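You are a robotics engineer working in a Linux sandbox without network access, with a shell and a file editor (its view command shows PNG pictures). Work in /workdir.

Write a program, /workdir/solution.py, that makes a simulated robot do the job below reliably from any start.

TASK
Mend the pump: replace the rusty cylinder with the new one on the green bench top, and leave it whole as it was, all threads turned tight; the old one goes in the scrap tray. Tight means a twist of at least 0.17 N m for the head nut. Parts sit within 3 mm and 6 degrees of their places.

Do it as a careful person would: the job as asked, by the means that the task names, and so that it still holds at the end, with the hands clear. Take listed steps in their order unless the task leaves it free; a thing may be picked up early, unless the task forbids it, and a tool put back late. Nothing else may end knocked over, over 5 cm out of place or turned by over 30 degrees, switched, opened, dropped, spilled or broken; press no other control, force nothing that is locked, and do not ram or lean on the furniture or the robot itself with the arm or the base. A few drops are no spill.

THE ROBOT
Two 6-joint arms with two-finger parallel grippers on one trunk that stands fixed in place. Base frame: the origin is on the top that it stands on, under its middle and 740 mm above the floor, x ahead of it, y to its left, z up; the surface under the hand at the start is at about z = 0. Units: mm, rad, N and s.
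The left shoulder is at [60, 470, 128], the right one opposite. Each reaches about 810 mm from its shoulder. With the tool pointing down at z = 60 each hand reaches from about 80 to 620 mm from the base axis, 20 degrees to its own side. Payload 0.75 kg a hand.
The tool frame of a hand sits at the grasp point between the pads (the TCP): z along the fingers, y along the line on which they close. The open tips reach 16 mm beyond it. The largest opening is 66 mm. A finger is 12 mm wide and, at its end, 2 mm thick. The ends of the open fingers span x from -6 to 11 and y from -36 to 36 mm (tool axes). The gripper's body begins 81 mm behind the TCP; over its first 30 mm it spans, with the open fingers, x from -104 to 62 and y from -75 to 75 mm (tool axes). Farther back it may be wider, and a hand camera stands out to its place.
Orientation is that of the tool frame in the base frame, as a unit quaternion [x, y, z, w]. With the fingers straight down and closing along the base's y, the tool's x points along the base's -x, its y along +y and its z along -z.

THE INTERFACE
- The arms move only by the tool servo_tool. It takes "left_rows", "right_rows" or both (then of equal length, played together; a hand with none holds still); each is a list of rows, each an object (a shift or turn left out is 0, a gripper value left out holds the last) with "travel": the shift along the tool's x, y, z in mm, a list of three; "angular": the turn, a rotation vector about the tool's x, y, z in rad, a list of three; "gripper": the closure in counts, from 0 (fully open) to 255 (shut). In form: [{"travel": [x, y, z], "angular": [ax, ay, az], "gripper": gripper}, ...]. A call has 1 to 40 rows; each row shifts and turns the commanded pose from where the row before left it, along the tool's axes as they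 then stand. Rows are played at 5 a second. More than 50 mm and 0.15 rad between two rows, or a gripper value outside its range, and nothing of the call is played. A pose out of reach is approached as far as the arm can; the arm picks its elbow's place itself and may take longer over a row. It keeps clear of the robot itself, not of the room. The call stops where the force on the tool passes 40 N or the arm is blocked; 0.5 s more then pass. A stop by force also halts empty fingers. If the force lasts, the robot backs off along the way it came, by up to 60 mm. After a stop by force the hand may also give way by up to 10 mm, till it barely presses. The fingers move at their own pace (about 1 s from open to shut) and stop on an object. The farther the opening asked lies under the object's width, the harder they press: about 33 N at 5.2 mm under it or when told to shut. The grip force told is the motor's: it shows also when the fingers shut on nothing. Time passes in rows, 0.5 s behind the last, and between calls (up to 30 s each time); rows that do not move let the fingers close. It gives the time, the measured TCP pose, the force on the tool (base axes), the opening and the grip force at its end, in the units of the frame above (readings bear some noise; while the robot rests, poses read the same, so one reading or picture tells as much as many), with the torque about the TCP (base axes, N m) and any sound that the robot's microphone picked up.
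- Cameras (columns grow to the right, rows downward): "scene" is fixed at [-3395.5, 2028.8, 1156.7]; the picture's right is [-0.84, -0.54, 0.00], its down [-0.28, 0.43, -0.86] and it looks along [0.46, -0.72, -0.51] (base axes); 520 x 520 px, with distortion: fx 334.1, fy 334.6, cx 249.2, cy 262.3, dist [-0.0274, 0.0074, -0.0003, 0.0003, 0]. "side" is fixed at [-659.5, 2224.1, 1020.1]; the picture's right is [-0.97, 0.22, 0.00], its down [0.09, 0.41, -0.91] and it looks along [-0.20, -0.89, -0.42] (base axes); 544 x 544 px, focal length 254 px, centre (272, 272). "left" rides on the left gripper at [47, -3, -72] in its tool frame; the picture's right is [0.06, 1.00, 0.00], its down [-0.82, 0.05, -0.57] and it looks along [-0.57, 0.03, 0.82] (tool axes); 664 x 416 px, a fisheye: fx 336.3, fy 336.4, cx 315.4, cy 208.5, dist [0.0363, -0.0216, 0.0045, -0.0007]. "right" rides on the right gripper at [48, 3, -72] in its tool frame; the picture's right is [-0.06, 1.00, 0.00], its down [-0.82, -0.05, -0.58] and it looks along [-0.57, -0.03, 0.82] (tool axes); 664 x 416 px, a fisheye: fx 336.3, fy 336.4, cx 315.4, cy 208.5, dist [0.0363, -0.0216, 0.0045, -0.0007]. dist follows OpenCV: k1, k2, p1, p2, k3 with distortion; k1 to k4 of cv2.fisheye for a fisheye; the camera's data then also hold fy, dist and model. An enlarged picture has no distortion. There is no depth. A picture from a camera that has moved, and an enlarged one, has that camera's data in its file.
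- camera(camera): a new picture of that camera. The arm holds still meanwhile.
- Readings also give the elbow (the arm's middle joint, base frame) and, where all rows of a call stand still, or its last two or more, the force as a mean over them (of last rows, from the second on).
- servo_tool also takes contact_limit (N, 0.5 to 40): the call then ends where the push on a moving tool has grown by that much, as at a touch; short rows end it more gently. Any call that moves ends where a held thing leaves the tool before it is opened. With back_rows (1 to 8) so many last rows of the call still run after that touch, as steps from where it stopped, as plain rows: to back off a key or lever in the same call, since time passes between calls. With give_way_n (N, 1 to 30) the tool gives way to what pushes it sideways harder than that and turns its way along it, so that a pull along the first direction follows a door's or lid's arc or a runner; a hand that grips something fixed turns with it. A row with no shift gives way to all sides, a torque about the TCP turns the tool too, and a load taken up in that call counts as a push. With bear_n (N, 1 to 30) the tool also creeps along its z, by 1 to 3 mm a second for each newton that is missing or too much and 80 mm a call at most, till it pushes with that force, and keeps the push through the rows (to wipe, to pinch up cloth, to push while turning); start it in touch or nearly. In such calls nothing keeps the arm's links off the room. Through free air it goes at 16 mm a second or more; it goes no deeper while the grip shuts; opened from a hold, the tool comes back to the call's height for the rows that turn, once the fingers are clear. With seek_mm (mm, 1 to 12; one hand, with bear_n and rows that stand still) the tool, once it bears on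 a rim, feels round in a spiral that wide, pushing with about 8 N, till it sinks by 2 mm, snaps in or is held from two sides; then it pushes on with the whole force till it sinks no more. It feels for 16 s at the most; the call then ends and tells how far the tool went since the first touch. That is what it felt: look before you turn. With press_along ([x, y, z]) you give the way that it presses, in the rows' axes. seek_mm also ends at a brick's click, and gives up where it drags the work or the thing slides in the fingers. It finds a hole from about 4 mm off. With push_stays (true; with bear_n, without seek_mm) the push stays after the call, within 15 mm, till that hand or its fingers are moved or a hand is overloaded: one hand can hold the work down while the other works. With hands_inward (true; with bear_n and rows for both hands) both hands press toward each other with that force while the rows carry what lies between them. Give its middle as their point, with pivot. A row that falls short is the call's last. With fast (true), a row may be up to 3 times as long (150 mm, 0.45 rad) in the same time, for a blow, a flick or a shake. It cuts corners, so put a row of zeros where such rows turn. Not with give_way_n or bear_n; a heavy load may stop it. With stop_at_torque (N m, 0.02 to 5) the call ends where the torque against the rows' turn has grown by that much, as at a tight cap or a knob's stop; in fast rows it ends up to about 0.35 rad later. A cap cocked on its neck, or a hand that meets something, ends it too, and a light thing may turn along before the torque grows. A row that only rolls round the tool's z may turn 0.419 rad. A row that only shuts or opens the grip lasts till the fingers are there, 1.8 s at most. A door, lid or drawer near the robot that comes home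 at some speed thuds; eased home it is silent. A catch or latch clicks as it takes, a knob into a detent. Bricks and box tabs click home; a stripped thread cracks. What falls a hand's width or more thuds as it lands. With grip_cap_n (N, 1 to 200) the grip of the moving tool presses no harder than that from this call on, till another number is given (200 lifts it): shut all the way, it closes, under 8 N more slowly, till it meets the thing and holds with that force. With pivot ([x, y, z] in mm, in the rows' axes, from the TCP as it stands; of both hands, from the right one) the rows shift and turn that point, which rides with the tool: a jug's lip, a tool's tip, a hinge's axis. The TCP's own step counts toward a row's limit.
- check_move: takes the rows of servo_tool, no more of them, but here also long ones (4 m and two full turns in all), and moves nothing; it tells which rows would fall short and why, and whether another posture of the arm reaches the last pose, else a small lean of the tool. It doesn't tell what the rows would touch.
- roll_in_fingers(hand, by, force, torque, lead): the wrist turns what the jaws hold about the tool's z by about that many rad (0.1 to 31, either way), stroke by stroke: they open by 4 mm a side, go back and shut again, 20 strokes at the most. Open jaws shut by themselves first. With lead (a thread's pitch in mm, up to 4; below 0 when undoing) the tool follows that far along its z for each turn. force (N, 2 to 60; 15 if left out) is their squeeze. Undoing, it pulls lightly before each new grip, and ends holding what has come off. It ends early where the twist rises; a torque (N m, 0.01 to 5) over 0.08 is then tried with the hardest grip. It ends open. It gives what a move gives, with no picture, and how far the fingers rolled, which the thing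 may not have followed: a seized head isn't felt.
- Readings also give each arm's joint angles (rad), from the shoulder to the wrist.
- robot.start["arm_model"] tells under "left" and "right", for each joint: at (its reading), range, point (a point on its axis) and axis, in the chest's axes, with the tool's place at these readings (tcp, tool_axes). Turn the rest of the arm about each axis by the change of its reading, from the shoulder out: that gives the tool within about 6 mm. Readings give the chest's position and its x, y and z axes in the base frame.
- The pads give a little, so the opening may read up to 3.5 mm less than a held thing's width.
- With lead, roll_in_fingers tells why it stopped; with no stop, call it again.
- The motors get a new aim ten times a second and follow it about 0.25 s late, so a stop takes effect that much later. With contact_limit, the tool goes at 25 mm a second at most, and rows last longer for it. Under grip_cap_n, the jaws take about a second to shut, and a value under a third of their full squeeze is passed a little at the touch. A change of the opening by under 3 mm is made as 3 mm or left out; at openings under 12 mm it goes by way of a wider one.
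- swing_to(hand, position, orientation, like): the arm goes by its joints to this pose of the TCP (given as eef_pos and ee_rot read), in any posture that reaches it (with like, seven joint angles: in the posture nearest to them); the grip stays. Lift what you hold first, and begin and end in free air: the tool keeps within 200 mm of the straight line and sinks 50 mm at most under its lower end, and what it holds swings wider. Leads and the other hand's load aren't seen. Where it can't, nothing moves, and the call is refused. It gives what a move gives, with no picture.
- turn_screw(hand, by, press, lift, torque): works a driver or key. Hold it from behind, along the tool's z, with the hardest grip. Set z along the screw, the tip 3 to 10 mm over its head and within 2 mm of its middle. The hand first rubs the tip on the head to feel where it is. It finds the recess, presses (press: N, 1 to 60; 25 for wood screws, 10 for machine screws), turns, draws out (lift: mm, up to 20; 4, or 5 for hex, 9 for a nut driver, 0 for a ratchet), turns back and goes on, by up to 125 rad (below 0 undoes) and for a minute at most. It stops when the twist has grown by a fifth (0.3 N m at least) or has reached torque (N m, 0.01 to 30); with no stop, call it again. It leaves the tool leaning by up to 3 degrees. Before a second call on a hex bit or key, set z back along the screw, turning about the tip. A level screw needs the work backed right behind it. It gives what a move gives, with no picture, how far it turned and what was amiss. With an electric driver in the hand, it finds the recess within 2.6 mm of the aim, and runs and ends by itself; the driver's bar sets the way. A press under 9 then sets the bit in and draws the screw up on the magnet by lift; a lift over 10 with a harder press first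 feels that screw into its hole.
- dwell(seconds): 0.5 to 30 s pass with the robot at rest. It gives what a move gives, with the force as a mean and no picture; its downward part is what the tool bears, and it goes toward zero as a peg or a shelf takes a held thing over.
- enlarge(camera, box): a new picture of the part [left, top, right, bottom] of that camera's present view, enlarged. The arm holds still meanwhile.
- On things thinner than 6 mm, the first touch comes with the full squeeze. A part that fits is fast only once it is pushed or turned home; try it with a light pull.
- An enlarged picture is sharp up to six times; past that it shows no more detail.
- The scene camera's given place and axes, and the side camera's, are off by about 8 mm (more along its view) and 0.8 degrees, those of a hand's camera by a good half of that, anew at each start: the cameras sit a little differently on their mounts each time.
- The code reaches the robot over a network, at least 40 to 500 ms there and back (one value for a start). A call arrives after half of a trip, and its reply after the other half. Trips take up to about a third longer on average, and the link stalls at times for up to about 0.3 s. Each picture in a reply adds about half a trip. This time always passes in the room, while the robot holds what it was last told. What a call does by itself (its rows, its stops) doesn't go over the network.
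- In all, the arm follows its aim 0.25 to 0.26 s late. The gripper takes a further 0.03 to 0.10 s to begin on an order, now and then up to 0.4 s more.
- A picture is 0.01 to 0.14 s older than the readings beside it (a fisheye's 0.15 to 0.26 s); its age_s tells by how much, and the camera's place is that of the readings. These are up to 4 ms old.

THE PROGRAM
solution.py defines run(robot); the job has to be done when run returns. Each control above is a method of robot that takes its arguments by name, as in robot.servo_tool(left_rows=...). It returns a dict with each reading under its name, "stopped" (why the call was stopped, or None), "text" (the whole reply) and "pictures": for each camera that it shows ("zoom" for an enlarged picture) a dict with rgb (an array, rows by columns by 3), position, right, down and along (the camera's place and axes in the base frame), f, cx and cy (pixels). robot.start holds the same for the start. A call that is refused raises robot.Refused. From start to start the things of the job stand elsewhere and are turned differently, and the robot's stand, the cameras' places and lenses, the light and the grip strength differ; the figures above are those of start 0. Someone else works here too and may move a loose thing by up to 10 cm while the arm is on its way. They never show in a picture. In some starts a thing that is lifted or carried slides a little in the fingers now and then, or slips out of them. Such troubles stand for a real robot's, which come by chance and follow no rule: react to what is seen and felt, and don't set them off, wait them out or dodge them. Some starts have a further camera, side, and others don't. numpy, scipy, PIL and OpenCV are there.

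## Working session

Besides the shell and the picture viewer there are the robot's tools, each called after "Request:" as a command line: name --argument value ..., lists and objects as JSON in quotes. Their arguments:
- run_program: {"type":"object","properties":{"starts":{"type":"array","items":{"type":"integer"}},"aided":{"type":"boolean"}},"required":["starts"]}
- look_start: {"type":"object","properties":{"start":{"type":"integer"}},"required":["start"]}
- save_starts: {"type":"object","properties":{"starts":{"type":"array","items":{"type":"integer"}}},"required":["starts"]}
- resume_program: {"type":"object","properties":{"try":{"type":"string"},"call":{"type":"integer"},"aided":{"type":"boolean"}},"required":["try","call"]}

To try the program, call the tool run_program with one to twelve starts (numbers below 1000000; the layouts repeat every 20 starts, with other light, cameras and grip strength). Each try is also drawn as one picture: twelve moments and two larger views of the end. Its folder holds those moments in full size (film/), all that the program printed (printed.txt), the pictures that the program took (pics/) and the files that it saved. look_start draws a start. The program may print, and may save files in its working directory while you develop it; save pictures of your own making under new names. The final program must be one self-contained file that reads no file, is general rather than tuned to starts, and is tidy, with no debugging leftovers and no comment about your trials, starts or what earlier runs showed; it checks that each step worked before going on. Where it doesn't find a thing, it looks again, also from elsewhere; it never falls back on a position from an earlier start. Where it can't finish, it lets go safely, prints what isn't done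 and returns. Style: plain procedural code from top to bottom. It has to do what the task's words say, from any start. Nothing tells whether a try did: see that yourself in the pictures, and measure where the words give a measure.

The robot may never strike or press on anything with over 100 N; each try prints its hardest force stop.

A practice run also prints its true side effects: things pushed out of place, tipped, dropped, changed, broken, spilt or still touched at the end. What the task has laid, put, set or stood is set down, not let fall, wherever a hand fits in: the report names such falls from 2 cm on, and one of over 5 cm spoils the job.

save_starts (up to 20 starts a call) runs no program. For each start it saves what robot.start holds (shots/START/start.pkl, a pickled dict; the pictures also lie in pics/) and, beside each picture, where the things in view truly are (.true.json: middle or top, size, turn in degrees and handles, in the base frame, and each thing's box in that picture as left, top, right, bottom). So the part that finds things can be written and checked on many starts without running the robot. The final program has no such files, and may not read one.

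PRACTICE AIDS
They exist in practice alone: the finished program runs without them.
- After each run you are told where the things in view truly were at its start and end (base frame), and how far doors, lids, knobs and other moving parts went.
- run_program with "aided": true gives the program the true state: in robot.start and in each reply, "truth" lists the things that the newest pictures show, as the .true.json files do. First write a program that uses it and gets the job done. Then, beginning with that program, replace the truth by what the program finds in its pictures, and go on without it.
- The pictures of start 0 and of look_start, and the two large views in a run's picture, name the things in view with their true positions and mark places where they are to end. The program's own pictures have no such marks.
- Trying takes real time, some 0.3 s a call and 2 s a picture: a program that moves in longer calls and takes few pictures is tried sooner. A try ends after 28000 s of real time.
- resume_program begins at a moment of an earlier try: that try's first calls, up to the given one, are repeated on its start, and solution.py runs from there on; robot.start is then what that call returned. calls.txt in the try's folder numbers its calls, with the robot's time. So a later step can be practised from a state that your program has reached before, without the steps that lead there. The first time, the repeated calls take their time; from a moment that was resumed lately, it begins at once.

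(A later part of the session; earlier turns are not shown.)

```bash
cd /workdir; cat src/d_arm.py src/e_look.py; cat res.sh; cat src/y_dev.py
```

```text
# ---------------------------------------------------------------- the arms

JOINTS = [0, 1, 3, 4, 5, 6]
FRICTION = np.array([3, 17, 8, 3, 4.5, 4.5]) * 1e-3
CALIBRATION_DOUBT = np.array([300, 300, 2, 0.003, 0.003, 0.5, 1e-4, 0.04, 0.04, 0.05, 0.05, 0.05, 0.012, 0.012])


def new_arm(robot, name, scene, bench):
    """What is known of an arm: its chain, readings, aim, friction and calibration, and the world that it works in."""
    model, picture = robot.start["arm_model"][name], robot.start["pictures"][name]
    axes = np.array(model["axis"])[JOINTS]
    tool = pose_of(model["tcp"], Rotation.from_matrix(np.transpose(model["tool_axes"])).as_rotvec())
    chest = pose_of(robot.start["chest position"])
    view = Rotation.from_matrix(np.transpose([picture["right"], picture["down"], picture["along"]]))
    hand = pose_of(robot.start[name + "_eef_pos"], Rotation.from_quat(robot.start[name + "_ee_rot"]).as_rotvec())
    arm = {"robot": robot, "name": name, "side": 1 if name == "left" else -1, "tool": chest @ tool,
           "axes": axes / norm(axes, axis=1, keepdims=True), "points": carry(chest, np.array(model["point"])[JOINTS]),
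           "zero": np.array(model["at"])[JOINTS], "range": np.array(model["range"])[JOINTS],
           "mount": inv(hand) @ pose_of(picture["position"], view.as_rotvec()),
           "calibration": np.zeros(len(CALIBRATION_DOUBT)), "sightings": [], "local": None, "load": None,
           "friction": FRICTION.copy(), "aim doubt": np.full(6, 0.004), "stops": 0, "scene": scene, "bench": bench}
    note_readings(arm, robot.start)
    arm["aim"] = arm["joints"]
    return arm


def note_readings(arm, reply):
    name = arm["name"]
    arm["joints"], arm["opening"] = np.array(reply[name + "_joint angles"])[JOINTS], reply[name + "_grip_width"]
    arm["reply"] = reply


def chain(arm, joints):
    """The tool's pose in the base frame, and each joint's axis and a point on it."""
    pose, axes, points = np.eye(4), np.empty((6, 3)), np.empty((6, 3))
    for k, (axis, point, angle) in enumerate(zip(arm["axes"], arm["points"], joints - arm["zero"])):
        axes[k], points[k] = pose[:3, :3] @ axis, carry(pose, point)
        turn = pose_of(turn=axis * angle)
        turn[:3, 3] = point - turn[:3, :3] @ point
        pose = pose @ turn
    return pose @ arm["tool"], axes, points


def jacobian(pose, axes, points):
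    return np.vstack([np.cross(axes, pose[:3, 3] - points).T, axes.T])


def solve_chain(arm, pose, joints):
    for _ in range(40):
        links = chain(arm, joints)
        miss = gap(links[0], pose)
        if norm(miss[:3]) < 0.01 and norm(miss[3:]) < 1e-4:
            return joints
        change = np.linalg.solve(jacobian(*links), miss)
        joints = joints + change / max(1, np.abs(change).max() / 0.3)
    return None


def joint_errors(arm, joints, calibration):
    """By how much the joints truly differ from their readings: an offset each, and sag at shoulder and elbow."""
    points = chain(arm, joints)[2][:, :2]
    levers = np.array([norm(points[4] - points[1]) / 400 - 1, norm(points[4] - points[2]) / 290 - 1])
    return calibration[6:12] + np.r_[0, calibration[12:] * levers, 0, 0, 0]


def true_joints(arm, joints):
    errors = joint_errors(arm, joints, arm["calibration"])
    if arm["local"]:
        seen_at, rest = arm["local"]
        errors = errors + rest * np.exp(-np.sum((joints - seen_at)[:5] ** 2) / 0.4 ** 2)
    return joints + errors


def tool_pose(arm):
    return nudge(arm["calibration"][:6]) @ chain(arm, true_joints(arm, arm["joints"]))[0]


def spare_reach(arm, poses):
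    """How much farther than for these poses of the tool the wrist could get from the shoulder."""
    _, shoulder, elbow, _, wrist, _ = arm["points"]
    wrists = carry(inv(nudge(arm["calibration"][:6])) @ poses @ inv(arm["tool"]), wrist[None])[..., 0, :]
    return norm(elbow - shoulder) + norm(wrist - elbow) - norm(wrists - shoulder, axis=-1)


def joints_for(arm, pose, near):
    """The readings at which the tool truly has this pose, or None if it is out of reach."""
    if spare_reach(arm, pose) < 0:
        return None
    true = solve_chain(arm, inv(nudge(arm["calibration"][:6])) @ pose, true_joints(arm, near))
    if true is None:
        return None
    joints = true = (true + np.pi) % (2 * np.pi) - np.pi
    for _ in range(3):
        joints = joints + true - true_joints(arm, joints)
    low = np.minimum(arm["range"][:, 0] + 0.03, arm["joints"] - 0.002)
    high = np.maximum(arm["range"][:, 1] - 0.03, arm["joints"] + 0.002)
    return joints if ((joints > low) & (joints < high)).all() else None


def calibrate(arm, pose):
    """Take in that the tool has been seen at this pose."""
    arm["sightings"].append((arm["joints"], pose))
    if len(arm["sightings"]) > 24:
        joints = np.array([joints for joints, _ in arm["sightings"]])
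        nearest = (norm(joints[:, None] - joints, axis=2) + np.tri(len(joints)) * 9).min(1)
        del arm["sightings"][nearest.argmin()]
    scale = np.array([1, 1, 1, 300, 300, 300]) / 0.7
    for _ in range(3):
        calibration = arm["calibration"]
        base = nudge(calibration[:6])
        rows, misses = [np.diag(1 / CALIBRATION_DOUBT)], [-calibration / CALIBRATION_DOUBT]
        for joints, seen in arm["sightings"]:
            errors = joint_errors(arm, joints, calibration)
            tool, axes, points = chain(arm, joints + errors)
            tool = base @ tool
            by_joint = jacobian(tool, axes @ base[:3, :3].T, carry(base, points))
            by_turn = jacobian(tool, np.eye(3), base[:3, 3])
            levers = joint_errors(arm, joints, np.r_[np.zeros(12), 1, 1])[1:3]
            miss = gap(tool, seen) * scale
            trust = (1 + (norm(miss) / 4) ** 2) ** -0.5 if len(arm["sightings"]) > 6 else 1
            rows.append(np.c_[np.eye(6, 3), by_turn, by_joint, by_joint[:, 1:3] * levers] * scale[:, None] * trust)
            misses.append(miss * trust)
        arm["calibration"] = calibration + np.linalg.lstsq(np.vstack(rows), np.concatenate(misses))[0]
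    expected = arm["joints"] + joint_errors(arm, arm["joints"], arm["calibration"])
    true = solve_chain(arm, inv(nudge(arm["calibration"][:6])) @ pose, expected)
    arm["local"] = None if true is None else (arm["joints"], true - expected)


def send(arm, rows, **options):
    """Play rows; a stop is a setback, and so is a load that has left the fingers, even if they catch its rider."""
    for first in range(0, len(rows), 40):
        start, before = tool_pose(arm), arm["opening"]
        reply = arm["robot"].servo_tool(**{arm["name"] + "_rows": rows[first:first + 40]}, **options)
        note_readings(arm, reply)
        stop = reply["stopped"] or ("out of reach" in reply["text"] and "a pose is out of reach")
        if stop:
            arm["aim"], arm["aim doubt"] = arm["joints"], 2 * FRICTION
        load, left = arm["load"], "left the tool" in str(stop)
        rider = load and "bare" in load and load["rider"]
        caught = rider and (left or arm["opening"] < before - 1.4) and abs(arm["opening"] - rider["width"]) < 1.1
        if load and (caught or left or arm["opening"] < arm["held at"] / 2):
            arm["load"], load["pose"] = None, tool_pose(arm) @ arm["grip"]
            load["trail"] = np.linspace(load["pose"] if left else start, load["pose"], 12)[:, :3, 3] * (1, 1, 0)
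            lose(load)
            if caught:
                arm["load"], arm["held at"], rider["state"] = rider, arm["opening"], "held"
            raise Setback(f"the {load['kind']} slipped out of the fingers")
        if stop:
            arm["stops"] += 1
            raise Setback(stop) if arm["stops"] < 5 else Trouble(f"the {arm['name']} arm is stopped again and again")


def rows_through(arm, aims, most=(49, 0.148)):
    """Rows that take the arm from its present aim through these joint aims."""
    rows, poses = [], [chain(arm, aim)[0] for aim in [arm["aim"], *aims]]
    for start, end in zip(poses, poses[1:]):
        step = gap(start, end)
        parts = int(max(norm(step[:3]) / most[0], norm(step[3:]) / most[1])) + 1
        for part in range(parts):
            back = stepped(start, step * part / parts)[:3, :3].T
            rows.append({"travel": list(back @ step[:3] / parts), "angular": list(back @ step[3:] / parts)})
    return rows


def joint_path(arm, poses, pace, start=None):
    """Joint readings along straight lines through the poses, or None if a part of them is out of reach."""
    path = [arm["joints"] if start is None else start]
    here = nudge(arm["calibration"][:6]) @ chain(arm, true_joints(arm, path[0]))[0]
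    for pose in poses:
        step = gap(here, pose)
        count = int(max(norm(step[:3]) / pace, norm(step[3:]) / min(0.13, pace / 150))) + 1
        for part in range(1, count + 1):
            path.append(joints_for(arm, stepped(here, step * part / count), path[-1]))
            if path[-1] is None or np.abs(path[-1] - path[-2]).max() > 0.5:
                return None
        here = pose
    return path


def follow(arm, path, free=True, opening=None):
    """Run along a joint path, leading each joint by its friction, and let the joints rest at its end."""
    at, way, aims = path[0], np.zeros(6), []
    for joints in path[1:]:
        moving = np.abs(joints - at) > 0.0006
        way = np.where(moving, np.sign(joints - at), way)
        if not aims:
            aims.append(at + way * arm["friction"])
        at = np.where(moving, joints, at)
        aims.append(at + way * arm["friction"])
    rows = rows_through(arm, [*aims, aims[-1], at])
    if opening is not None:
        rows[0]["gripper"] = counts(opening)
    arm["aim"] = at
    send(arm, rows)
    if free:
        learn_friction(arm, way, arm["joints"] - at, np.abs(at - path[0]))


def learn_friction(arm, way, overshoot, distance):
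    """Share a free move's error between the aim, which is not read back, and the joints' friction."""
    stuck = (np.abs(overshoot + way * distance) < 0.0012) & (distance < 0.004)
    way = way * ~stuck
    doubt = arm["aim doubt"] ** 2 + (0.01 * norm(distance[:3])) ** 2 + 0.0008 ** 2
    gain = np.abs(way) * doubt / (doubt + (0.001 + 0.1 * FRICTION) ** 2)
    arm["aim"] = arm["aim"] + gain * overshoot
    arm["aim doubt"] = np.sqrt(doubt * (1 - gain))
    arm["friction"] = np.clip(arm["friction"] - 0.3 * (1 - gain) * way * overshoot, FRICTION / 3, FRICTION * 2)


def move(arm, *poses, pace=30, free=True, opening=None):
    path = joint_path(arm, poses, pace)
    if path is None:
        raise Setback(f"the {arm['name']} hand cannot reach {poses[-1][:3, 3].round()}")
    follow(arm, path, free, opening)


def settle(arm, pose, within=0.6):
    for _ in range(3):
        miss = gap(tool_pose(arm), pose)
        if norm(miss[:2]) < within and abs(miss[2]) < 1.5 * within and norm(miss[3:]) < 0.008:
            break
        move(arm, pose, pace=5)


def counts(opening):
    return float(np.clip(255 * (1 - opening / 66), 0, 255))


def set_fingers(arm, opening):
    send(arm, [{"gripper": counts(opening)}, {}])


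# ---------------------------------------------------------------- looking

HAND_DOUBT = np.array([1.2, 1.2, 1.2, 0.005, 0.005, 0.005])


def snapshot(arm):
    """A new picture, with the camera's pose as the readings give it and with what the hand holds."""
    picture = arm["robot"].camera(camera=arm["name"])["pictures"][arm["name"]]
    picture["open"] = open_pixels(picture, arm["opening"], arm["mount"])
    DEV["arm"] = arm  # DEV
    place_eye(arm, picture)
    return picture


def place_eye(arm, picture):
    tool = tool_pose(arm)
    picture["eye"] = tool @ arm["mount"]
    picture["hand"] = [finger_shape(arm["opening"], tool)]
    if arm["load"]:
        arm["load"]["pose"] = tool @ arm["grip"]
        picture["hand"].append(arm["load"])


def find_mount(arm, picture):
    """Correct the camera's place on the hand by where it sees the open fingers."""
    picture = {**picture, "eye": arm["mount"], "hand": [], "open": np.ones(picture["rgb"].shape[:2])}
    fingers = finger_shape(arm["opening"], np.eye(4))
    steps = grid(span(10, 1), span(10, 1), span(10, 1), 0, 0, 0)
    found = search([picture], [fingers], [], arm["mount"], [5, 5, 5, 0.008, 0.008, 0.008], steps, blur=2)
    if found["share"] > 0.7:
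        arm["mount"] = inv(found["motion"]) @ arm["mount"]
    return found["share"] > 0.7


def landmarks(scene):
    return [shape for shape in scene.values() if shape["state"] == "fixed"]


def look(arm, wide=False):
    """A new picture; where it shows enough of the pump, that tells the hand's true pose."""
    picture = snapshot(arm)
    marks, screens, eye = landmarks(arm["scene"]), present(arm["scene"]), picture["eye"]
    if wide:
        steps = grid(0, 0, 0, span(0.1, 0.007), span(0.1, 0.007), span(0.075, 0.025))
        eye = inv(search([picture], marks, screens, eye, HAND_DOUBT * 10, steps, 5, 2)["motion"]) @ eye
    found = fit([{**picture, "eye": eye}], marks, screens, eye, HAND_DOUBT * (4 if wide else 1))
    if found["share"] < 0.7 and not wide:
        steps = grid(span(6, 2), span(6, 2), 0, span(0.03, 0.006), span(0.03, 0.006), 0)
        other = search([picture], marks, screens, eye, HAND_DOUBT * 2, steps)
        found = other if other["count"] > 1.15 * found["count"] else found
    before = tool_pose(arm)  # DEV
    if found["share"] > 0.6 and found["count"] > 50:
        calibrate(arm, inv(found["motion"]) @ eye @ inv(arm["mount"]))
        place_eye(arm, picture)
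    trace("locate", arm, picture, f"{found['share']:.2f} {found['count']} {mm(gap(before, tool_pose(arm)))}")  # DEV
    return picture


def find_pump(arm, picture):
    """Search the whole picture for the pump and tie the arm's frame to it."""
    marks, above = landmarks(arm["scene"]), np.array([0, 0, 1e4])
    tops = np.vstack([outline(shape, above) for shape in marks])
    tops = tops[(tops[:, 2] > NUT_Z - 1) & ~hidden(tops[:, :3], above, marks)][::3]
    steps = grid(span(140, 4) + 190, span(200, 4), 0, 0, 0, span(0.18, 0.06))
    tilts = grid(0, 0, span(12, 6), span(0.1, 0.02), span(0.1, 0.02), span(0.03, 0.03))
    head, tries = pose_of((0, arm["side"] * HEAD_Y, NUT_Z)), []
    for step in likely_steps(picture, tops, np.eye(4), steps, 6, 2.5):
        eye = inv(nudge(step)) @ picture["eye"]
        view = {**picture, "eye": eye, "hand": [finger_shape(arm["opening"], eye @ inv(arm["mount"]))]}
        view["eye"] = inv(search([view], marks, marks, head, HAND_DOUBT * 10, tilts, 3, 2.5)["motion"]) @ eye
        found = fit([view], marks, marks, head, HAND_DOUBT * 10)
        tries.append({**found, "eye": inv(found["motion"]) @ view["eye"]})
    best = max(tries, key=lambda found: found["count"])
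    trace("find pump", arm, {**picture, "eye": best["eye"]}, f"{best['share']:.2f} {best['count']}")  # DEV
    if best["share"] < 0.6 or best["count"] < 150:
        return False
    calibrate(arm, best["eye"] @ inv(arm["mount"]))
    return True


def agrees(found, share=0.55):
    return found["share"] > share and found["count"] >= 20


def spot(pictures, scene, shape, share=0.55):
    """Fit a thing that lies near where it is thought to be, and keep its pose if the pictures bear it out."""
    tilt = 0.004 if tilt_of(shape["pose"]) < 0.03 else 0.04
    found = search(pictures, [shape], present(scene), pose_of(shape["pose"][:3, 3]), [3, 3, 1.5, tilt, tilt, 0.03],
                   grid(span(6, 1), span(6, 1), 0, 0, 0, 0))
    before = shape["pose"]  # DEV
    if agrees(found, share):
        shape["pose"] = found["motion"] @ shape["pose"]
    trace("spot", DEV["arm"], pictures[-1], f"{found['share']:.2f} {found['count']} {shape['kind']} {mm(gap(before, shape['pose']))} at {shape['pose'][:3, 3].round(1)}")  # DEV
    return agrees(found, share)


def in_pocket(pictures, scene, valve, plate):
    """Whether pictures show the valve in the plate's pocket; where brass shows there, fewer edges will do."""
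    if not pictures:
        return False
    seen, shoulder = {**valve, "pose": plate["pose"], "tumbled": True}, carry(plate["pose"], post(0, 0, 7, [17]))
    red, _, blue = np.vstack([colours(picture, shoulder) for picture in pictures]).T
    share = 0.42 if np.mean(blue < 0.5 * red) > 0.5 else 0.55
    return spot(pictures, scene, seen, share) and norm(gap(plate["pose"], seen["pose"])[:3]) < 2.5


def confirm(arm, shape):
    """Look whether a thing is where it is thought to be, and a plate still has its valve."""
    pictures = [look(arm)]
    if not spot(pictures, arm["scene"], shape):
        lose(shape)
        raise Setback(f"the {shape['kind']} is not where it was")
    if shape["kind"] == "plate" and "bare" in shape and not in_pocket(pictures, arm["scene"], shape["rider"], shape):
        lose(shape)
        shape["state"] = "loose"
        raise Setback("the valve is not in its pocket")


def check_grip(arm, pictures=None):
    """Fit the held part in pictures of either hand, and note how it lies in the fingers."""
    pictures = pictures or [look(arm)]
    load, tool = arm["load"], tool_pose(arm)
    load["pose"] = tool @ arm["grip"]
    tips = tool @ pose_of((0, 0, TIP))
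    doubt = [2, 0.7, 1.5, 0.06 if load["kind"] == "pipe" else 0.01, 0.015 if load["kind"] == "nut" else 0.04, 0.01]
    doubt = np.multiply(doubt, len(pictures))
    screens = [*present(arm["scene"]), finger_shape(arm["opening"], tool)]
    found = fit(pictures, [load], screens, tips, doubt)
    if found["share"] < 0.8:
        steps = grid(span(14, 1), 0, span(15, 1) + 5, 0, span(0.35, 0.05), 0)
        other = search(pictures, [load], screens, tips, doubt, steps, 5)
        found = other if other["count"] > 1.15 * found["count"] else found
    before = arm["grip"]  # DEV
    if agrees(found):
        load["pose"] = found["motion"] @ load["pose"]
        arm["grip"] = inv(tool) @ load["pose"]
    trace("grip", DEV["arm"], pictures[-1], f"{found['share']:.2f} {found['count']} {load['kind']} {mm(gap(before, arm['grip']))} at {load['pose'][:3, 3].round(1)} {np.degrees(tilt_of(load['pose'])):.1f}", [load])  # DEV
    truth(pictures[-1], load)  # DEV


#!/bin/bash
# usage: res.sh RUN CHECKPOINT FIRST_STEP [LAST_STEP]
d=$(ls -d /workdir/runs/$1* | head -1)
cat > /workdir/dev/resume.py <<F
def main(robot):
    arms = DEV["arms"] = restore("$d/ck_$2.pkl", robot)
    names = [step.__name__ for step in STEPS]
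    try:
        recover(arms)
    except Setback as s:
        say("SETBACK in recover", s)
        recover(arms)
    for step in STEPS[names.index("$3"):names.index("${4:-fit_pipe}") + 1]:
        persist(step, arms)
        checkpoint(step.__name__, arms)
    for arm in arms:
        stand_by(arm)
    print("done")
F
/workdir/build.sh dev/resume.py
# ---------------------------------------------------------------- dev harness
import pickle, time, copy, traceback
np.set_printoptions(suppress=True, precision=2, linewidth=200)
LOG = []
LAST = [None]
DEV = {"calls": 0, "pics": 0, "clock": 0, "fuse": None, "out": []}


def mm(step):
    return f"{np.round(step[:3], 1)} {np.degrees(step[3:]).round(1)}"


def say(*a):
    DEV["out"].append(f"[{DEV['calls']} p{DEV['pics']}] " + " ".join(str(x) for x in a))


def light(v):
    return {k: x for k, x in v.items() if k not in ("rider", "bare")}


def trace(kind, arm, picture, text, extra=()):
    if kind != "locate" or float(text.split()[0]) < 0.7 or DEV.get("loud"):
        say("  ", kind, arm["name"], text)
    LOG.append({"kind": kind, "hand": arm["name"], "pic": picture.get("id"), "call": DEV["calls"], "text": text,
                "eye": picture["eye"].copy(), "mount": arm["mount"], "opening": arm["opening"], "joints": arm["joints"],
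                "cam": {k: v for k, v in picture.items() if k in ("f", "fy", "cx", "cy", "dist", "model")},
                "scene": {k: light(v) for k, v in arm["scene"].items() if v["state"] in ("fixed", "loose")},
                "held": [light(v) for v in picture["hand"]],
                "extra": [light(v) for v in extra], "truth": picture.get("truth")})


class Spy:
    def __init__(self, robot):
        self.robot, self.start, self.Refused = robot, robot.start, robot.Refused

    def __getattr__(self, name):
        def call(**k):
            dropped = None
            for arm in DEV.get("arms", []):
                key = arm["name"] + "_rows"
                if name == "servo_tool" and key in k and arm["load"] and DEV["fuse"] is not None:
                    for i, row in enumerate(k[key]):
                        DEV["fuse"] -= norm(row.get("travel", [0, 0, 0]))
                        if DEV["fuse"] < 0:
                            k[key] = k[key][:i] + [{**row, "gripper": counts(arm["opening"] + 12)}] + k[key][i + 1:i + 3]
                            DEV["fuse"], dropped = None, key
                            break
            r = getattr(self.robot, name)(**k)
            DEV["calls"] += 1
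            if dropped:
                r["stopped"] = "DEV DROP: the held thing left the tool"
            for c in r["pictures"].values():
                DEV["pics"] += 1
                c["id"] = DEV["pics"]
                c["truth"] = r.get("truth")
                LAST[0] = c
            DEV["clock"] = r.get("clock", DEV["clock"])
            odd = [l for l in r["text"].split("\n") if not l.startswith(("clock", "left_", "right_", "chest", "stops so far", "left joints", "right joints", "truth", "every row", "head pan"))]
            if name not in ("camera", "enlarge") and (odd or r["stopped"]):
                say("  !", name, r["stopped"] or "", [o for o in odd if o != r["stopped"]])
            LOG.append({"kind": "call", "name": name, "call": DEV["calls"], "args": k,
                        "reply": {a: b for a, b in r.items() if a not in ("pictures", "text", "truth")}})
            return r
        return call


def dump(path, state):
    with open(path, "wb") as f:
        p = pickle.Pickler(f)
        p.persistent_id = lambda o: "ROBOT" if isinstance(o, Spy) else None
        p.dump((state, DEV.get("origin")))


def checkpoint(name, state):
    dump(f"ck_{name}.pkl", state)
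    say("CHECKPOINT", name)


def restore(path, robot):
    with open(path, "rb") as f:
        p = pickle.Unpickler(f)
        p.persistent_load = lambda i: robot
        state, DEV["origin"] = p.load()
        for arm in state:
            arm.setdefault("stops", 0)
            arm.setdefault("bench", {}).setdefault("wall", 315)
            arm["bench"].setdefault("edge", -215)
            for v in arm.get("scene", {}).values():
                for k, x in (pump_body() if v["kind"] == "body" else globals()[v["kind"] + "_shape"](np.eye(4))).items():
                    v.setdefault(k, x)
        return state


ALIAS = {"nut": ["head nut"], "gasket": ["head gasket", "head cover"], "cover": ["head cover"], "plate": ["valve plate", "outlet valve"],
         "valve": ["outlet valve"], "pipe": ["copper pipe"], "cylinder": ["cylinder", "rusty cylinder"], "tray": ["scrap tray"]}


def set_origin(arm):
    o = -arm["calibration"][:2]
    DEV["origin"] = np.array([round((o[0] - 25) / 50) * 50 + 25, round((o[1] - 30) / 50) * 50 + 30, 0])
    say("origin", DEV["origin"], o)


def true_things(picture, kind):
    t = picture.get("truth") or []
    if isinstance(t, dict):
        t = t.get("things", [])
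    o = DEV.get("origin", np.zeros(3))
    t = [{**x, "centre": np.subtract(x["centre"], o)} for x in t if x["name"] in ALIAS[kind]]
    return [x for x in t if abs(x["centre"][1] + 95) > 2 or kind == "pipe" or x["centre"][2] < 120 or x["tilt"] > 3]


def truth(picture, shape):
    t = true_things(picture, shape["kind"])
    if t:
        say("   truth", "; ".join(f"{x['name']} {x['centre'].astype(int)} {x['yaw']:.0f}/{x['tilt']}" for x in t))


def slack(arm):
    return f"F {arm['reply'][arm['name'] + '_ft_force']} slack {((arm['aim'] - arm['joints']) * 1000).round().astype(int)} open {arm['opening']}"


job = run
STEPS = (park_pipe, strip_head, scrap_cylinder, fit_cylinder, build_head, fit_nuts, fit_pipe)


def run(robot):
    try:
        main(Spy(robot))
    except BaseException as e:
        say(traceback.format_exc())
        print("EXC", repr(e)[:100])
    LOG.append({"kind": "end", "pics": DEV["pics"]})
    pickle.dump(LOG, open("log.pkl", "wb"))
    open("dev.txt", "w").write("\n".join(DEV["out"]) + "\n")
```

```bash
cd /workdir; cat src/f_survey.py src/f_tfind.py; cat /tmp/wallholds.py | head -30
```

```text
# ---------------------------------------------------------------- the bench

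CELL = 5
CELLS = np.stack(np.meshgrid(span(380, CELL) + 60, span(680, CELL), 0, indexing="ij"), -1)[:, :, 0]
HAND_BODY = np.array([(0, -45, -100, 36), (0, 45, -100, 36), (45, 0, -82, 20), (-78, 0, -110, 32), (-40, 0, -125, 32),
                      (0, 0, -150, 42), (0, 0, -205, 45)])


def colours(picture, points):
    """The colours at which points show; black where they do not."""
    pixels = project(picture, carry(inv(picture["eye"]), points))
    seen = in_view(picture, pixels)
    column, row = np.moveaxis(np.rint(pixels * seen[..., None]).astype(int), -1, 0)
    seen = seen & (picture["open"][row, column] > 0)
    return cv2.medianBlur(picture["rgb"], 5)[row, column] * seen[..., None].astype(float)


def greenness(picture):
    """How much greener than red each cell of the bench shows."""
    red, green, blue = np.moveaxis(colours(picture, CELLS), -1, 0)
    return green / (red + 1) * (green > 1.03 * blue) * (green > 30)


def map_bench(arm, pictures, things=()):
    """Note the cells that show bare or lie under things, and for each cell the distance to whatever else there is.

    A strip along the wall is kept clear, except beside a part that lies in it.
    """
    bench, greens = arm["bench"], np.array([greenness(picture) for picture in pictures])
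    if "green" not in arm:
        arm["green"] = np.percentile(greens[greens > 0], 85)
    bench["bare"] |= (greens > 0.88 * arm["green"]).any(0)
    for shape in things:
        bench["bare"] |= gap_to(shape, CELLS + (0, 0, 2)) < 22
    whole = cv2.morphologyEx(bench["bare"].astype(np.uint8), cv2.MORPH_CLOSE, np.ones((7, 7)))
    rear, front = np.flatnonzero(whole.sum(1) * CELL > 250)[[0, -1]]
    strip = CELLS[front - 2:] + (0, 0, 2)
    whole[front - 2:] &= np.any([(gap_to(shape, strip) < 35) & (strip[..., 0] < foremost(shape) - 2)
                                 for shape in present(arm["scene"])], 0)
    whole[:rear + 2] = np.abs(CELLS[0, :, 1] - from_base(arm, np.eye(4))[1, 3]) > 90
    bench["free"] = cv2.distanceTransform(np.pad(whole, 1), cv2.DIST_L2, 5)[1:-1, 1:-1] * CELL
    bench["places"] = CELLS[rear + 10::3, ::3].reshape(-1, 3)
    bench["edge"], bench["wall"] = CELLS[[rear, front], 0, 0]


def free_at(arm, points):
    """How far points are from what is unknown, which counts as tall."""
    free = arm["bench"]["free"]
    cells = np.rint((points[..., :2] - CELLS[0, 0, :2]) / CELL).astype(int).clip(0, np.subtract(free.shape, 1))
    return free[cells[..., 0], cells[..., 1]]


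def room_at(arm, points, *but):
    """How far points are from all things; each collision makes an arm keep farther from what is unknown."""
    gaps = [gap_to(shape, points) for shape in present(arm["scene"], *but)]
    return np.min([free_at(arm, points) - 8 * arm["stops"], *gaps], 0)


def hand_balls(opening):
    """The hand as balls in the tool's axes: middles and radii."""
    tip = np.array([(x, y, TIP, 0) for x in (-1.2, 3.7, 8.7) for y in (0, 2.5)])
    root = np.array([(x, y, -45, 0) for x in (-24, 0, 22) for y in (6, 30)])
    finger = np.vstack([*np.linspace(tip, root, 7), (0, 24, -62, 26)]) + (0, opening / 2, 0, 0)
    return np.vstack([finger, finger * (1, -1, 1, 1), HAND_BODY])


def headroom(balls, poses):
    """How far above the bench balls that ride with the tool are at each of its poses."""
    return (carry(poses, balls[:, :3])[..., 2] - 1.15 * balls[:, 3]).min(-1)


def room_for(arm, balls, poses, *but):
    """How much room balls that ride with the tool have at each of its poses."""
    return (room_at(arm, carry(np.array(poses), balls[:, :3]), *but) - balls[:, 3]).min(1)


def rustiness(scene, pictures, side):
    """How much redder than green the wall of a head's cylinder shows."""
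    wall = post(0, side * HEAD_Y, 27.8, range(CYLINDER_Z + 6, PLATE_Z - 8, 4))
    seen = np.vstack([colours(picture, wall[~hidden(wall, picture["eye"][:3, 3], present(scene))])
                      for picture in pictures])
    seen = seen[seen.any(1)]
    return np.median((seen[:, 0] - seen[:, 1]) / seen.sum(1))


# ---------------------------------------------------------------- getting about

def from_base(arm, pose):
    return nudge(arm["calibration"][:6]) @ pose


def outwards(arm, places):
    """The level way from the shoulder to places."""
    return (places - carry(from_base(arm, np.eye(4)), arm["points"][0])) * (1, 1, 0)


def from_shoulder(arm, places):
    return norm(outwards(arm, places), axis=-1)


def heading(arm, pose):
    """The yaw of a pose, counted without a jump through all that the wrist can turn to."""
    return (yaw_of(pose) + arm["side"] + np.pi) % (2 * np.pi) - np.pi - arm["side"]


def between(arm, start, end):
    """Evenly spaced poses from one pose to another, turning the way that the wrist can."""
    yaws = heading(arm, start), heading(arm, end)
    first, last = (stepped(pose, np.eye(6)[5] * -yaw) for pose, yaw in zip((start, end), yaws))
    step = gap(first, last)
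    count = int(max(norm(step[:3]) / 30, norm(step[3:]) / 0.12, abs(yaws[1] - yaws[0]) / 0.12)) + 1
    return [stepped(stepped(first, step * share), np.eye(6)[5] * np.interp(share, (0, 1), yaws))
            for share in np.linspace(0, 1, count + 1)]


def balls_with(shape, grip, opening):
    """The hand with a part in it."""
    return np.vstack([hand_balls(opening), np.pad(carry(grip, shape["corners"]), ((0, 0), (0, 1)))])


def balls_of(arm):
    return balls_with(arm["load"], arm["grip"], arm["opening"]) if arm["load"] else hand_balls(66)


def raised(arm, pose, height):
    """A pose lifted to a height; far out the tool gets so high only if it leans."""
    if height <= pose[2, 3]:
        return pose
    pose = shifted(pose, z=height - pose[2, 3])
    axis = np.cross(outwards(arm, pose[:3, 3]), (0, 0, 1))
    for lean in (0, 0.15, 0.3, 0.45):
        leaned = stepped(pose, np.r_[0, 0, 0, lean * axis / norm(axis)])
        if joints_for(arm, shifted(leaned, z=15), arm["zero"]) is not None:
            return leaned
    return pose


def route(arm, start, end, balls, *but):
    """Poses that lead up, across and down again, clear of the wall and no higher than things are in the way."""
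    if norm(end[:2, 3] - start[:2, 3]) < 20 and norm(gap(start, end)[3:]) < 0.2:
        return [end]
    for height in range(110, 300, 15):
        across = np.array(between(arm, raised(arm, start, height), raised(arm, end, height)))
        front = (carry(across, balls[:, :3])[..., 0] + balls[:, 3]).max(1)
        across[:, 0, 3] -= (front + 18 - arm["bench"]["wall"]).clip(0)
        if room_for(arm, balls, across, *but).min() > 17:
            break
    return [*across, end]


def reachable(arm, poses):
    """Whether the hand gets through the poses, with its forearm off the things and clear of the robot itself."""
    path = joint_path(arm, poses, 45)
    if path is None:
        return False
    elbow, _, wrist = carry(from_base(arm, np.eye(4)), chain(arm, path[-1])[2][2:5])
    if min(gap_to(shape, np.linspace(elbow, wrist, 8)).min() for shape in present(arm["scene"])) < 45:
        return False
    rows = rows_through(arm, path[::-(len(path) // 12 + 1)][::-1], most=(1e3, 9))
    try:
        return "fall short" not in arm["robot"].check_move(**{arm["name"] + "_rows": rows})["text"]
    except arm["robot"].Refused:
        return False


def travel(arm, pose, pace=35, opening=None):
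    move(arm, *route(arm, tool_pose(arm), pose, balls_of(arm)), pace=pace, opening=opening)


def stand_by(arm):
    """Take the hand up and out to its own side; where no straight way leads there, rear up and go by the joints."""
    pose = from_base(arm, hand_at((230, arm["side"] * 340, 320), -arm["side"] * 0.6))
    if norm(gap(tool_pose(arm), pose)[:3]) > 25:
        way = route(arm, tool_pose(arm), pose, balls_of(arm))
        path = joint_path(arm, way, 45)
        if path is None:
            path = joint_path(arm, way[:1], 30) or [arm["joints"]]
            reared = path[-1] - np.eye(6)[1] * np.clip(path[-1][1] + 0.3, 0, 0.6)
            path += [*np.linspace(path[-1], reared, 10), *np.linspace(reared, joints_for(arm, pose, arm["zero"]), 30)]
        follow(arm, path)


def survey(arm):
    """Learn where the camera sits on the hand and the hand against the pump, and picture this side of the bench."""
    side = arm["side"]
    mounted = find_mount(arm, arm["robot"].start["pictures"][arm["name"]])
    for x, y, yaw in ((150, 190, 1.57), (170, 130, 1.2), (220, 200, 1.57), (130, 90, 0)):
        move(arm, hand_at((x, side * y, 325), -side * yaw), pace=45)
        picture = snapshot(arm)
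        mounted = mounted or find_mount(arm, picture)
        place_eye(arm, picture)
        if mounted and find_pump(arm, picture):
            break
    else:
        raise Trouble(f"the {arm['name']} hand does not find the pump")
    pictures = []
    for x, y, z, yaw in ((0, 170, 290, 1.57), (-10, 130, 290, 0.8), (-25, 110, 300, 0)):
        move(arm, hand_at((x, side * y, z), -side * yaw), pace=45)
        pictures.append(look(arm, wide=True))
    for x, y, yaw, lean in ((60, 260, 0, -0.4), (220, 200, 0, 0), (275, 400, 1, -0.2), (190, 300, 2.6, 0)):
        move(arm, from_base(arm, hand_at((x, side * y, 320), -side * yaw, lean)), pace=45)
        pictures.append(look(arm))
    stand_by(arm)
    return pictures


def look_around(arms, point, distances, count):
    """Pictures of a point from sides that lie as far apart as the hands' reach allows."""
    pictures = []
    for arm in sorted(arms, key=lambda arm: from_shoulder(arm, point)):
        sight = np.array((0.55, -0.25, 0.8) if arm["load"] else (0, -0.22, 1))
        poses = np.vstack([pose_of(point) @ ROUND[::2] @ hand_at((0, 0, 0), 0, lean)
                           @ pose_of(-carry(arm["mount"], sight * distance))
                           for distance in distances for lean in (-0.15, 0.1, 0.4, 0.7)])
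        eyes = (poses @ arm["mount"])[:, :3, 3]
        blind = room_at(arm, np.linspace(point, eyes, 24)[2:]).min(0) <= 0
        worth = (room_for(arm, balls_of(arm), poses) > 20) * (1 - 0.7 * blind) * np.repeat([1, 0.7], len(poses) // 2)
        worth *= DICE.uniform(0.8, 1, len(poses))
        apart = 400 - 0.1 * norm(poses[:, :3, 3] - tool_pose(arm)[:3, 3], axis=1)
        while len(pictures) < count and (apart * worth > 20).any():
            index = (apart * worth).argmax()
            worth[index] = 0
            if joints_for(arm, poses[index], arm["zero"]) is not None:
                stand_by(arm["other"])
                if reachable(arm, route(arm, tool_pose(arm), poses[index], balls_of(arm))):
                    travel(arm, poses[index], 45, None if arm["load"] else 66)
                    pictures.append(look(arm))
                    apart = np.minimum(apart, norm(eyes - eyes[index], axis=1))
    return pictures


# ---------------------------------------------------------------- finding things

DIRECTIONS = Rotation.create_group("I").apply([[0.3, 0.1, 0.95]] * 60)


def outline_table(shape):
    """Points on a thing's outline as it shows from each direction, in an order that spreads the first few as well."""
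    shape, table = {**shape, "pose": pose_of((0, 0, -shape["middle"])), "tumbled": True}, []
    for eye in 300 * DIRECTIONS:
        edges = outline(shape, eye)
        edges = edges[~hidden(edges[:, :3], eye, [shape])]
        table.append(edges[(np.arange(60) * 0.618 % 1 * len(edges)).astype(int)])
    return np.array(table, np.float32)


def edge_maps(picture, reach, warm):
    """For each of eight directions, how clearly such an edge lies within reach of a pixel, over what is usual there."""
    if picture.get("maps for") != (reach, warm):
        doubled, maps = edge_directions(picture, 0.3), []
        if warm:
            red, green, blue = np.moveaxis(cv2.blur(picture["rgb"], (3, 3)).astype(float), -1, 0)
            reddish = (blue < 0.5 * red - 8) & (red > 0.9 * green)
            doubled = doubled * cv2.dilate(reddish.astype(float), np.ones((7, 7)))[..., None]
        clear = norm(doubled, axis=2) + 1e-6
        for angle in np.arange(8) * np.pi / 4:
            match = clear * ((doubled @ (np.cos(angle), np.sin(angle))) / clear).clip(0) ** 3
            match = cv2.GaussianBlur(cv2.dilate(match, np.ones((reach, reach))), (0, 0), 0.4 * reach)
            maps.append(np.rint(120 * (match - cv2.blur(match, (31, 31))) * picture["open"]).astype(np.int8))
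        picture["maps"], picture["maps for"] = np.array(maps), (reach, warm)
    return picture["maps"]


def evidence(pictures, shape, poses, count, reach):
    """How well the pictures bear out each of many poses of a thing's middle."""
    total = []
    for part in np.array_split(poses, 1 + len(poses) * count // 100000):
        total.append(np.zeros(len(part)))
        for picture in pictures:
            view = (inv(picture["eye"]) @ part).astype(np.float32)
            towards = np.einsum("nji,nj->ni", view[:, :3, :3], -view[:, :3, 3])
            edges = shape["table"][(towards @ DIRECTIONS.T).argmax(1), :count]
            pixels, along = edge_pixels(picture, carry(view, edges[..., :3]), edges[..., 3:] @ view[:, :3, :3].mT)
            seen = in_view(picture, pixels)
            column, row = np.moveaxis(np.rint(pixels * seen[..., None]).astype(int), -1, 0)
            direction = np.rint(np.arctan2(along[..., 1], along[..., 0]) * 8 / np.pi).astype(int) % 8
            total[-1] += (edge_maps(picture, reach, "warm" in shape)[direction, row, column] * seen).mean(1)
    return np.concatenate(total)


def jolted(poses, shift, turn):
    """Poses moved at random, each about its own origin."""
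    new = poses.copy()
    new[:, :3, :3] = Rotation.from_rotvec(DICE.normal(0, 1, (len(poses), 3)) * turn).as_matrix() @ poses[:, :3, :3]
    new[:, :3, 3] += DICE.normal(0, 1, (len(poses), 3)) * shift
    return new


def ledges(shape):
    """Points on the upper sides of a thing."""
    corners = carry(shape["pose"], shape["corners"])
    points = grid(*map(np.arange, corners.min(0), corners.max(0) + 1, (CELL, CELL, 3)), 0, 0, 0)[:, :3]
    return points[(gap_to(shape, points) < 1) & (gap_to(shape, points + (0, 0, 3)) >= 1)]


def resting_poses(scene, shape, point, spread):
    """Random poses of a thing's middle in which it lies near a point, on the bench or on the known things."""
    count = int(20000 + 1200 * spread)
    feet = np.vstack([CELLS.reshape(-1, 3), *map(ledges, present(scene, shape))])
    odds = (1 + (norm((feet - point)[:, :2], axis=1) / spread) ** 2) ** -3
    feet = DICE.choice(feet, count, p=odds / odds.sum())
    poses = np.array([pose_of(turn=(roll, 0, 0)) for roll in (0, 0, np.pi / 2, np.pi)])[DICE.integers(4, size=count)]
    poses = jolted(jolted(poses, 0, DICE.choice([0, 0.25], (count, 1))), (2, 2, 0), (0, 0, 9))
    corners = shape["corners"][ConvexHull(shape["corners"]).vertices] - (0, 0, shape["middle"])
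    depth = -(poses[:, 2, :3] @ corners.T).min(1) * np.where(feet[:, 2] > 30, DICE.uniform(0.1, 1.2, count), 1)
    poses[:, :3, 3] += feet + np.outer(depth, (0, 0, 1))
    return poses


def poses_about(shape, pose, shift, turn, count=2000):
    """Random poses of a thing's middle round a pose of the thing."""
    return jolted(np.tile(pose @ pose_of((0, 0, shape["middle"])), (count, 1, 1)), shift, turn)


def vacant(scene, shape, poses):
    """Whether a thing's middle can have these poses, for all that is known of the other things."""
    cores, taken = carry(poses, shape["core"][None] - (0, 0, shape["middle"]))[:, 0], []
    for other in present(scene, shape):
        taken.append(gap_to(other, cores) < -1.5)
        if other["kind"] == shape["kind"]:
            taken.append(norm(poses[:, :3, 3] - middle_of(other), axis=1) < 15)
    return ~np.any(taken, 0)


def distinct(poses, merits, count, apart):
    """The best poses, no two of them alike."""
    marks = np.c_[poses[:, :3, 3], apart * 1.5 * poses[:, :3, 2]]
    merits, chosen = merits.copy(), []
    while len(chosen) < count and merits.max() > -np.inf:
        chosen.append(merits.argmax())
        merits[norm(marks - marks[chosen[-1]], axis=1) < apart] = -np.inf
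    return poses[chosen]


def pick_out(pictures, scene, shape, poses):
    """Refine the likeliest of many poses of a lost thing's middle; gives the fits, the best first."""
    size = np.ptp(shape["corners"], axis=0).max()
    poses = poses[vacant(scene, shape, poses) & ((poses[:, 2, 2] > 0.98) | (shape["kind"] != "tray"))]
    shape = {**shape, "table": outline_table(shape), "tumbled": True}
    poses = poses[np.argsort(-evidence(pictures, shape, poses, 12, 7))[:len(poses) // 15]]
    poses = distinct(poses, evidence(pictures, shape, poses, 40, 7), 150, 6 + size / 12)
    for reach, keep in ((5, 40), (3, 8)):
        for shift in np.array([0.7, 0.5, 0.5, 0.3, 0.3, 0.2]) * reach:
            tries = np.vstack([poses, jolted(np.tile(poses, (30, 1, 1)), shift, 2.5 * shift / size)])
            merits = evidence(pictures, shape, tries, 60, reach).reshape(-1, len(poses))
            poses = tries[merits.argmax(0) * len(poses) + np.arange(len(poses))]
        poses = distinct(poses, merits.max(0), keep, 6 + size / 8)
    fits = []
    for pose in poses:
        shape["pose"] = pose @ pose_of((0, 0, -shape["middle"]))
        found = fit(pictures, [shape], present(scene), pose, [3, 3, 3, *[8 / size] * 3])
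        found["share"] += 0.1 * ("mirrors" in shape)
        found.update(pose=found["motion"] @ shape["pose"], merit=found["count"] * (found["share"] - 0.4))
        found["part"] = found["count"] / len(outline(shape, pictures[0]["eye"][:3, 3])) / len(pictures)
        if vacant(scene, shape, (found["motion"] @ pose)[None]) and lowest(shape, found["pose"]) > -9:
            fits.append(found)
    return sorted(fits, key=lambda found: -found["merit"])


def look_closely(arms, shape, pose, pictures):
    """Check from near by whether a lost thing lies about at a pose, and note how it lies.

    Much looks like a small part, so a poor match of one counts only after other places have been checked.
    """
    scene, middle, wall = arms[0]["scene"], middle_of(shape, pose), arms[0]["bench"]["wall"]
    shape["checks"] = shape.get("checks", 0) + 1
    least = 0.25 - 0.01 * shape["checks"] if shape["kind"] in ("nut", "valve") else 0
    near = look_around(arms, middle, (230, 300), 3)
    poses = np.vstack([resting_poses(scene, shape, middle, 8), poses_about(shape, pose, 3, 0.08)])
    for found in pick_out(near if len(near) > 1 else near + pictures, scene, shape, poses)[:1]:
        say("closely", shape["kind"], len(near), f"{found['share']:.2f} {found['part']:.2f}", middle_of(shape, found["pose"]).round(), round(np.degrees(tilt_of(found["pose"]))))  # DEV
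        truth(LAST[0], shape)  # DEV
        on_bench = free_at(arms[0], np.minimum(middle_of(shape, found["pose"]), (wall - 15, np.inf, 0))) > 0
        stands = abs(found["pose"][2, 2]) > 0.98 and abs(lowest(shape, found["pose"])) < 9
        clear = found["share"] > (0.55 if on_bench and len(near) > 1 else 0.7) and found["part"] > 0.22
        if clear and found["share"] * found["part"] > least and (on_bench or stands):
            least_turned = min(found["pose"] @ shape["twins"], key=lambda pose: norm(gap(shape["pose"], pose)[3:]))
            shape.update(pose=least_turned, state="loose", checks=0)
            come_to_rest(shape, 0.05 if shape.get("width", 0) > 50 else 0.11)
            map_bench(arms[0], [])
            trace("found", DEV["arm"], (near or pictures)[-1], "", [shape])  # DEV
    return shape["state"] == "loose"


def hunt(arms, shape, point):
    """Search the bench and the pump round a point for a lost thing; gives whether it is found."""
    scene, tried = arms[0]["scene"], []
    pictures = look_around(arms, point * (1, 1, 0.3), (400, 320), 4)
    perched = np.vstack([poses_about(shape, shape["seat"], (3, 3, 20), 0.1),
                         poses_about(shape, shape["seat"], (30, 25, 15), 0.4, 100000),
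                         poses_about(shape, shifted(shape["pose"], z=-30), (15, 15, 30), 0.2, 10000)])
    guesses = [guess for poses in (resting_poses(scene, shape, point, 220), perched) if pictures
               for guess in pick_out(pictures, scene, shape, poses)]
    for guess in sorted(guesses, key=lambda guess: -guess["merit"]):
        middle = middle_of(shape, guess["pose"])
        say("  guess", shape["kind"], len(pictures), f"{guess['share']:.2f} {guess['part']:.2f}", middle.round(), round(np.degrees(tilt_of(guess["pose"]))))  # DEV
        if len(tried) < 3 and guess["share"] > 0.5 and all(norm(middle - other) > 25 for other in tried):
            tried.append(middle)
            if look_closely(arms, shape, guess["pose"], pictures):
                return True
    return False


def hunt_everywhere(arms, shape):
    """Search all parts of the bench for a lost thing, the nearest first."""
    points = carry(from_base(arms[0], np.eye(4)), block((0, 290), (-270, 0, 270), [0]))
    for point in sorted(points, key=lambda point: norm(point - middle_of(shape))):
        if hunt(arms, shape, point):
            return
    raise Trouble(f"the {shape['kind']} is not found")


def see_standing(scene, pictures, shape):
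    """Search pictures of the whole bench for a thing that stands upright on it; gives whether it is found."""
    places = CELLS[(np.abs(CELLS[..., 1]) < 520) & (gap_to(scene["body"], CELLS + (0, 0, 4)) > 20)]
    places = np.repeat(places, 8 if len(shape["twins"]) < len(ROUND) else 1, 0)
    poses = np.tile(pose_of((0, 0, shape["middle"])), (len(places), 1, 1))
    poses[:, :3, 3] += places
    for found in pick_out(pictures, scene, shape, jolted(poses, 0, (0, 0, 9))):
        say("  standing", shape["kind"], f"{found['share']:.2f} {found['count']}", middle_of(shape, found["pose"]).round(), round(np.degrees(tilt_of(found["pose"]))))  # DEV
        shape["pose"] = found["pose"]
        come_to_rest(shape, 0.2)
        if agrees(found) and found["count"] > 100 and not shape["tumbled"] and abs(lowest(shape)) < 15:
            shape.update(state="loose", pose=shifted(shape["pose"], z=-lowest(shape)))
            return True
    return False


import sys,glob,pickle,os,time
exec(open('/workdir/solution.py').read())
class R:
    class Refused(Exception): pass
    def check_move(self,**k): return {"text":""}
for name in (("valve",1),("nut",1,1),"new"):
  for yaw in (0,0.4,0.8,1.2,1.57):
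    arms=restore('/workdir/runs/082_start616/ck_fit_cylinder.pkl',R())
    sc=arms[0]['scene']
    if name==("valve",1): lose(sc['plate',1])
    s=sc[name]
    pose=upright((0,60,0),yaw)@pose_of(turn=(np.pi/2 if s['kind']!='nut' else 1.2,0,0))
    s['pose']=pose; s['state']='loose'; come_to_rest(s,0.1)
    s['pose']=shifted(s['pose'],x=318-foremost(s),z=-lowest(s))
    map_bench(arms[0],[])
    h=holds_on(arms[0],s)
    ok=[(round(c),w,round(np.degrees(np.pi-tilt_of(s['pose']@hold))),a['name']) for hold,w,c in sorted(h,key=lambda x:x[2])[:40] for a in arms if joints_for(a,s['pose']@hold,a['zero']) is not None and reachable(a,approach(a,s,hold))]
    print(name,yaw,middle_of(s).round(),len(h),len(ok),ok[:3])
```

```bash
cd /workdir; sed -n '/\[14[0-9] /,$p' runs/084_start628/dev.txt | head -30; sed -n '145,180p' runs/084_start628/calls.txt | cut -c1-200; python3 dev/view.py 084_start628 x.png 3 0.7 36 37 38 39 40 41
```

```text
[144 p35] close in gasket [0.2 1.1 0.2] [ 0.1 -0.1  0.1]
[145 p35] grab gasket 57.9
[148 p36]    grip left 0.89 149 gasket [-0.4  0.  -0. ] [-0.1  0.  -0.2] at [  0.9  95.8 203.3] 0.5
[149 p36] SETBACK strip_head the gasket slipped out of the fingers
[149 p36] CHECKPOINT call149
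[164 p40]   guess gasket 4 0.71 0.51 [-177.  164.    4.] 1
[164 p40] closely gasket 0 0.71 0.49 [-176.  163.    5.] 0
[164 p40]    found left 
[165 p41]    grip left 0.84 142 cover [-0.1  0.1  5.6] [-0.1 -0.1  0.1] at [ 55.8  27.3 197.1] 23.0
[165 p41] Traceback (most recent call last):
  File "solution.py", line 2192, in run
    persist(steps[0], arms)
    ~~~~~~~^^^^^^^^^^^^^^^^
  File "solution.py", line 2134, in persist
    recover(arms)
    ~~~~~~~^^^^^^
  File "solution.py", line 2117, in recover
    lay_down(arm)
    ~~~~~~~~^^^^^
  File "solution.py", line 2077, in lay_down
    raise Trouble(f"there is no free place for the {load['kind']}")
<run_path>.Trouble: there is no free place for the cover

[167 p42]    grip left 0.88 148 cover [ 0.1 -0.1 -0.1] [0.2 0.1 0. ] at [ 61.  313.3 296.5] 1.3
[170 p43]    locate left 0.00 0 [0. 0. 0.] [0. 0. 0.]
[170 p43]    grip left 0.88 148 cover [-0.  0.  0.] [-0.1  0.  -0. ] at [109.9 383.5  30.5] 0.3
[172 p43]    press [0.  0.1 0.1] [-0.1  0.1  0. ] F [-2.6, 2.7, 11.0] slack [  3   6   3  -3 -11   5] open 55.7
[176 p44]    locate left 0.00 0 [0. 0. 0.] [0. 0. 0.]
[176 p44]    spot left 0.89 147 cover [-0.1 -0.7  0.7] [ 0.   0.1 -0.1] at [109.5 384.7  -3.2]
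145 351.8 s servo_tool
146 353.6 s servo_tool
147 356.3 s servo_tool
148 356.4 s camera
149 362.8 s servo_tool
150 366.8 s servo_tool
151 366.9 s check_move
152 371.3 s servo_tool
153 371.4 s camera
154 371.6 s check_move
155 380.2 s servo_tool
156 381.8 s servo_tool
157 381.8 s camera
158 382.0 s check_move
159 390.6 s servo_tool
160 393.0 s servo_tool
161 393.0 s camera
162 393.2 s check_move
163 395.8 s servo_tool
164 395.8 s camera
165 404.9 s camera
166 417.8 s servo_tool
167 417.9 s camera
168 418.3 s check_move
169 423.5 s servo_tool
170 423.5 s camera
171 425.7 s servo_tool
172 427.7 s servo_tool
173 429.1 s servo_tool
174 430.2 s servo_tool
175 432.8 s servo_tool
176 432.9 s camera
177 436.1 s servo_tool
```

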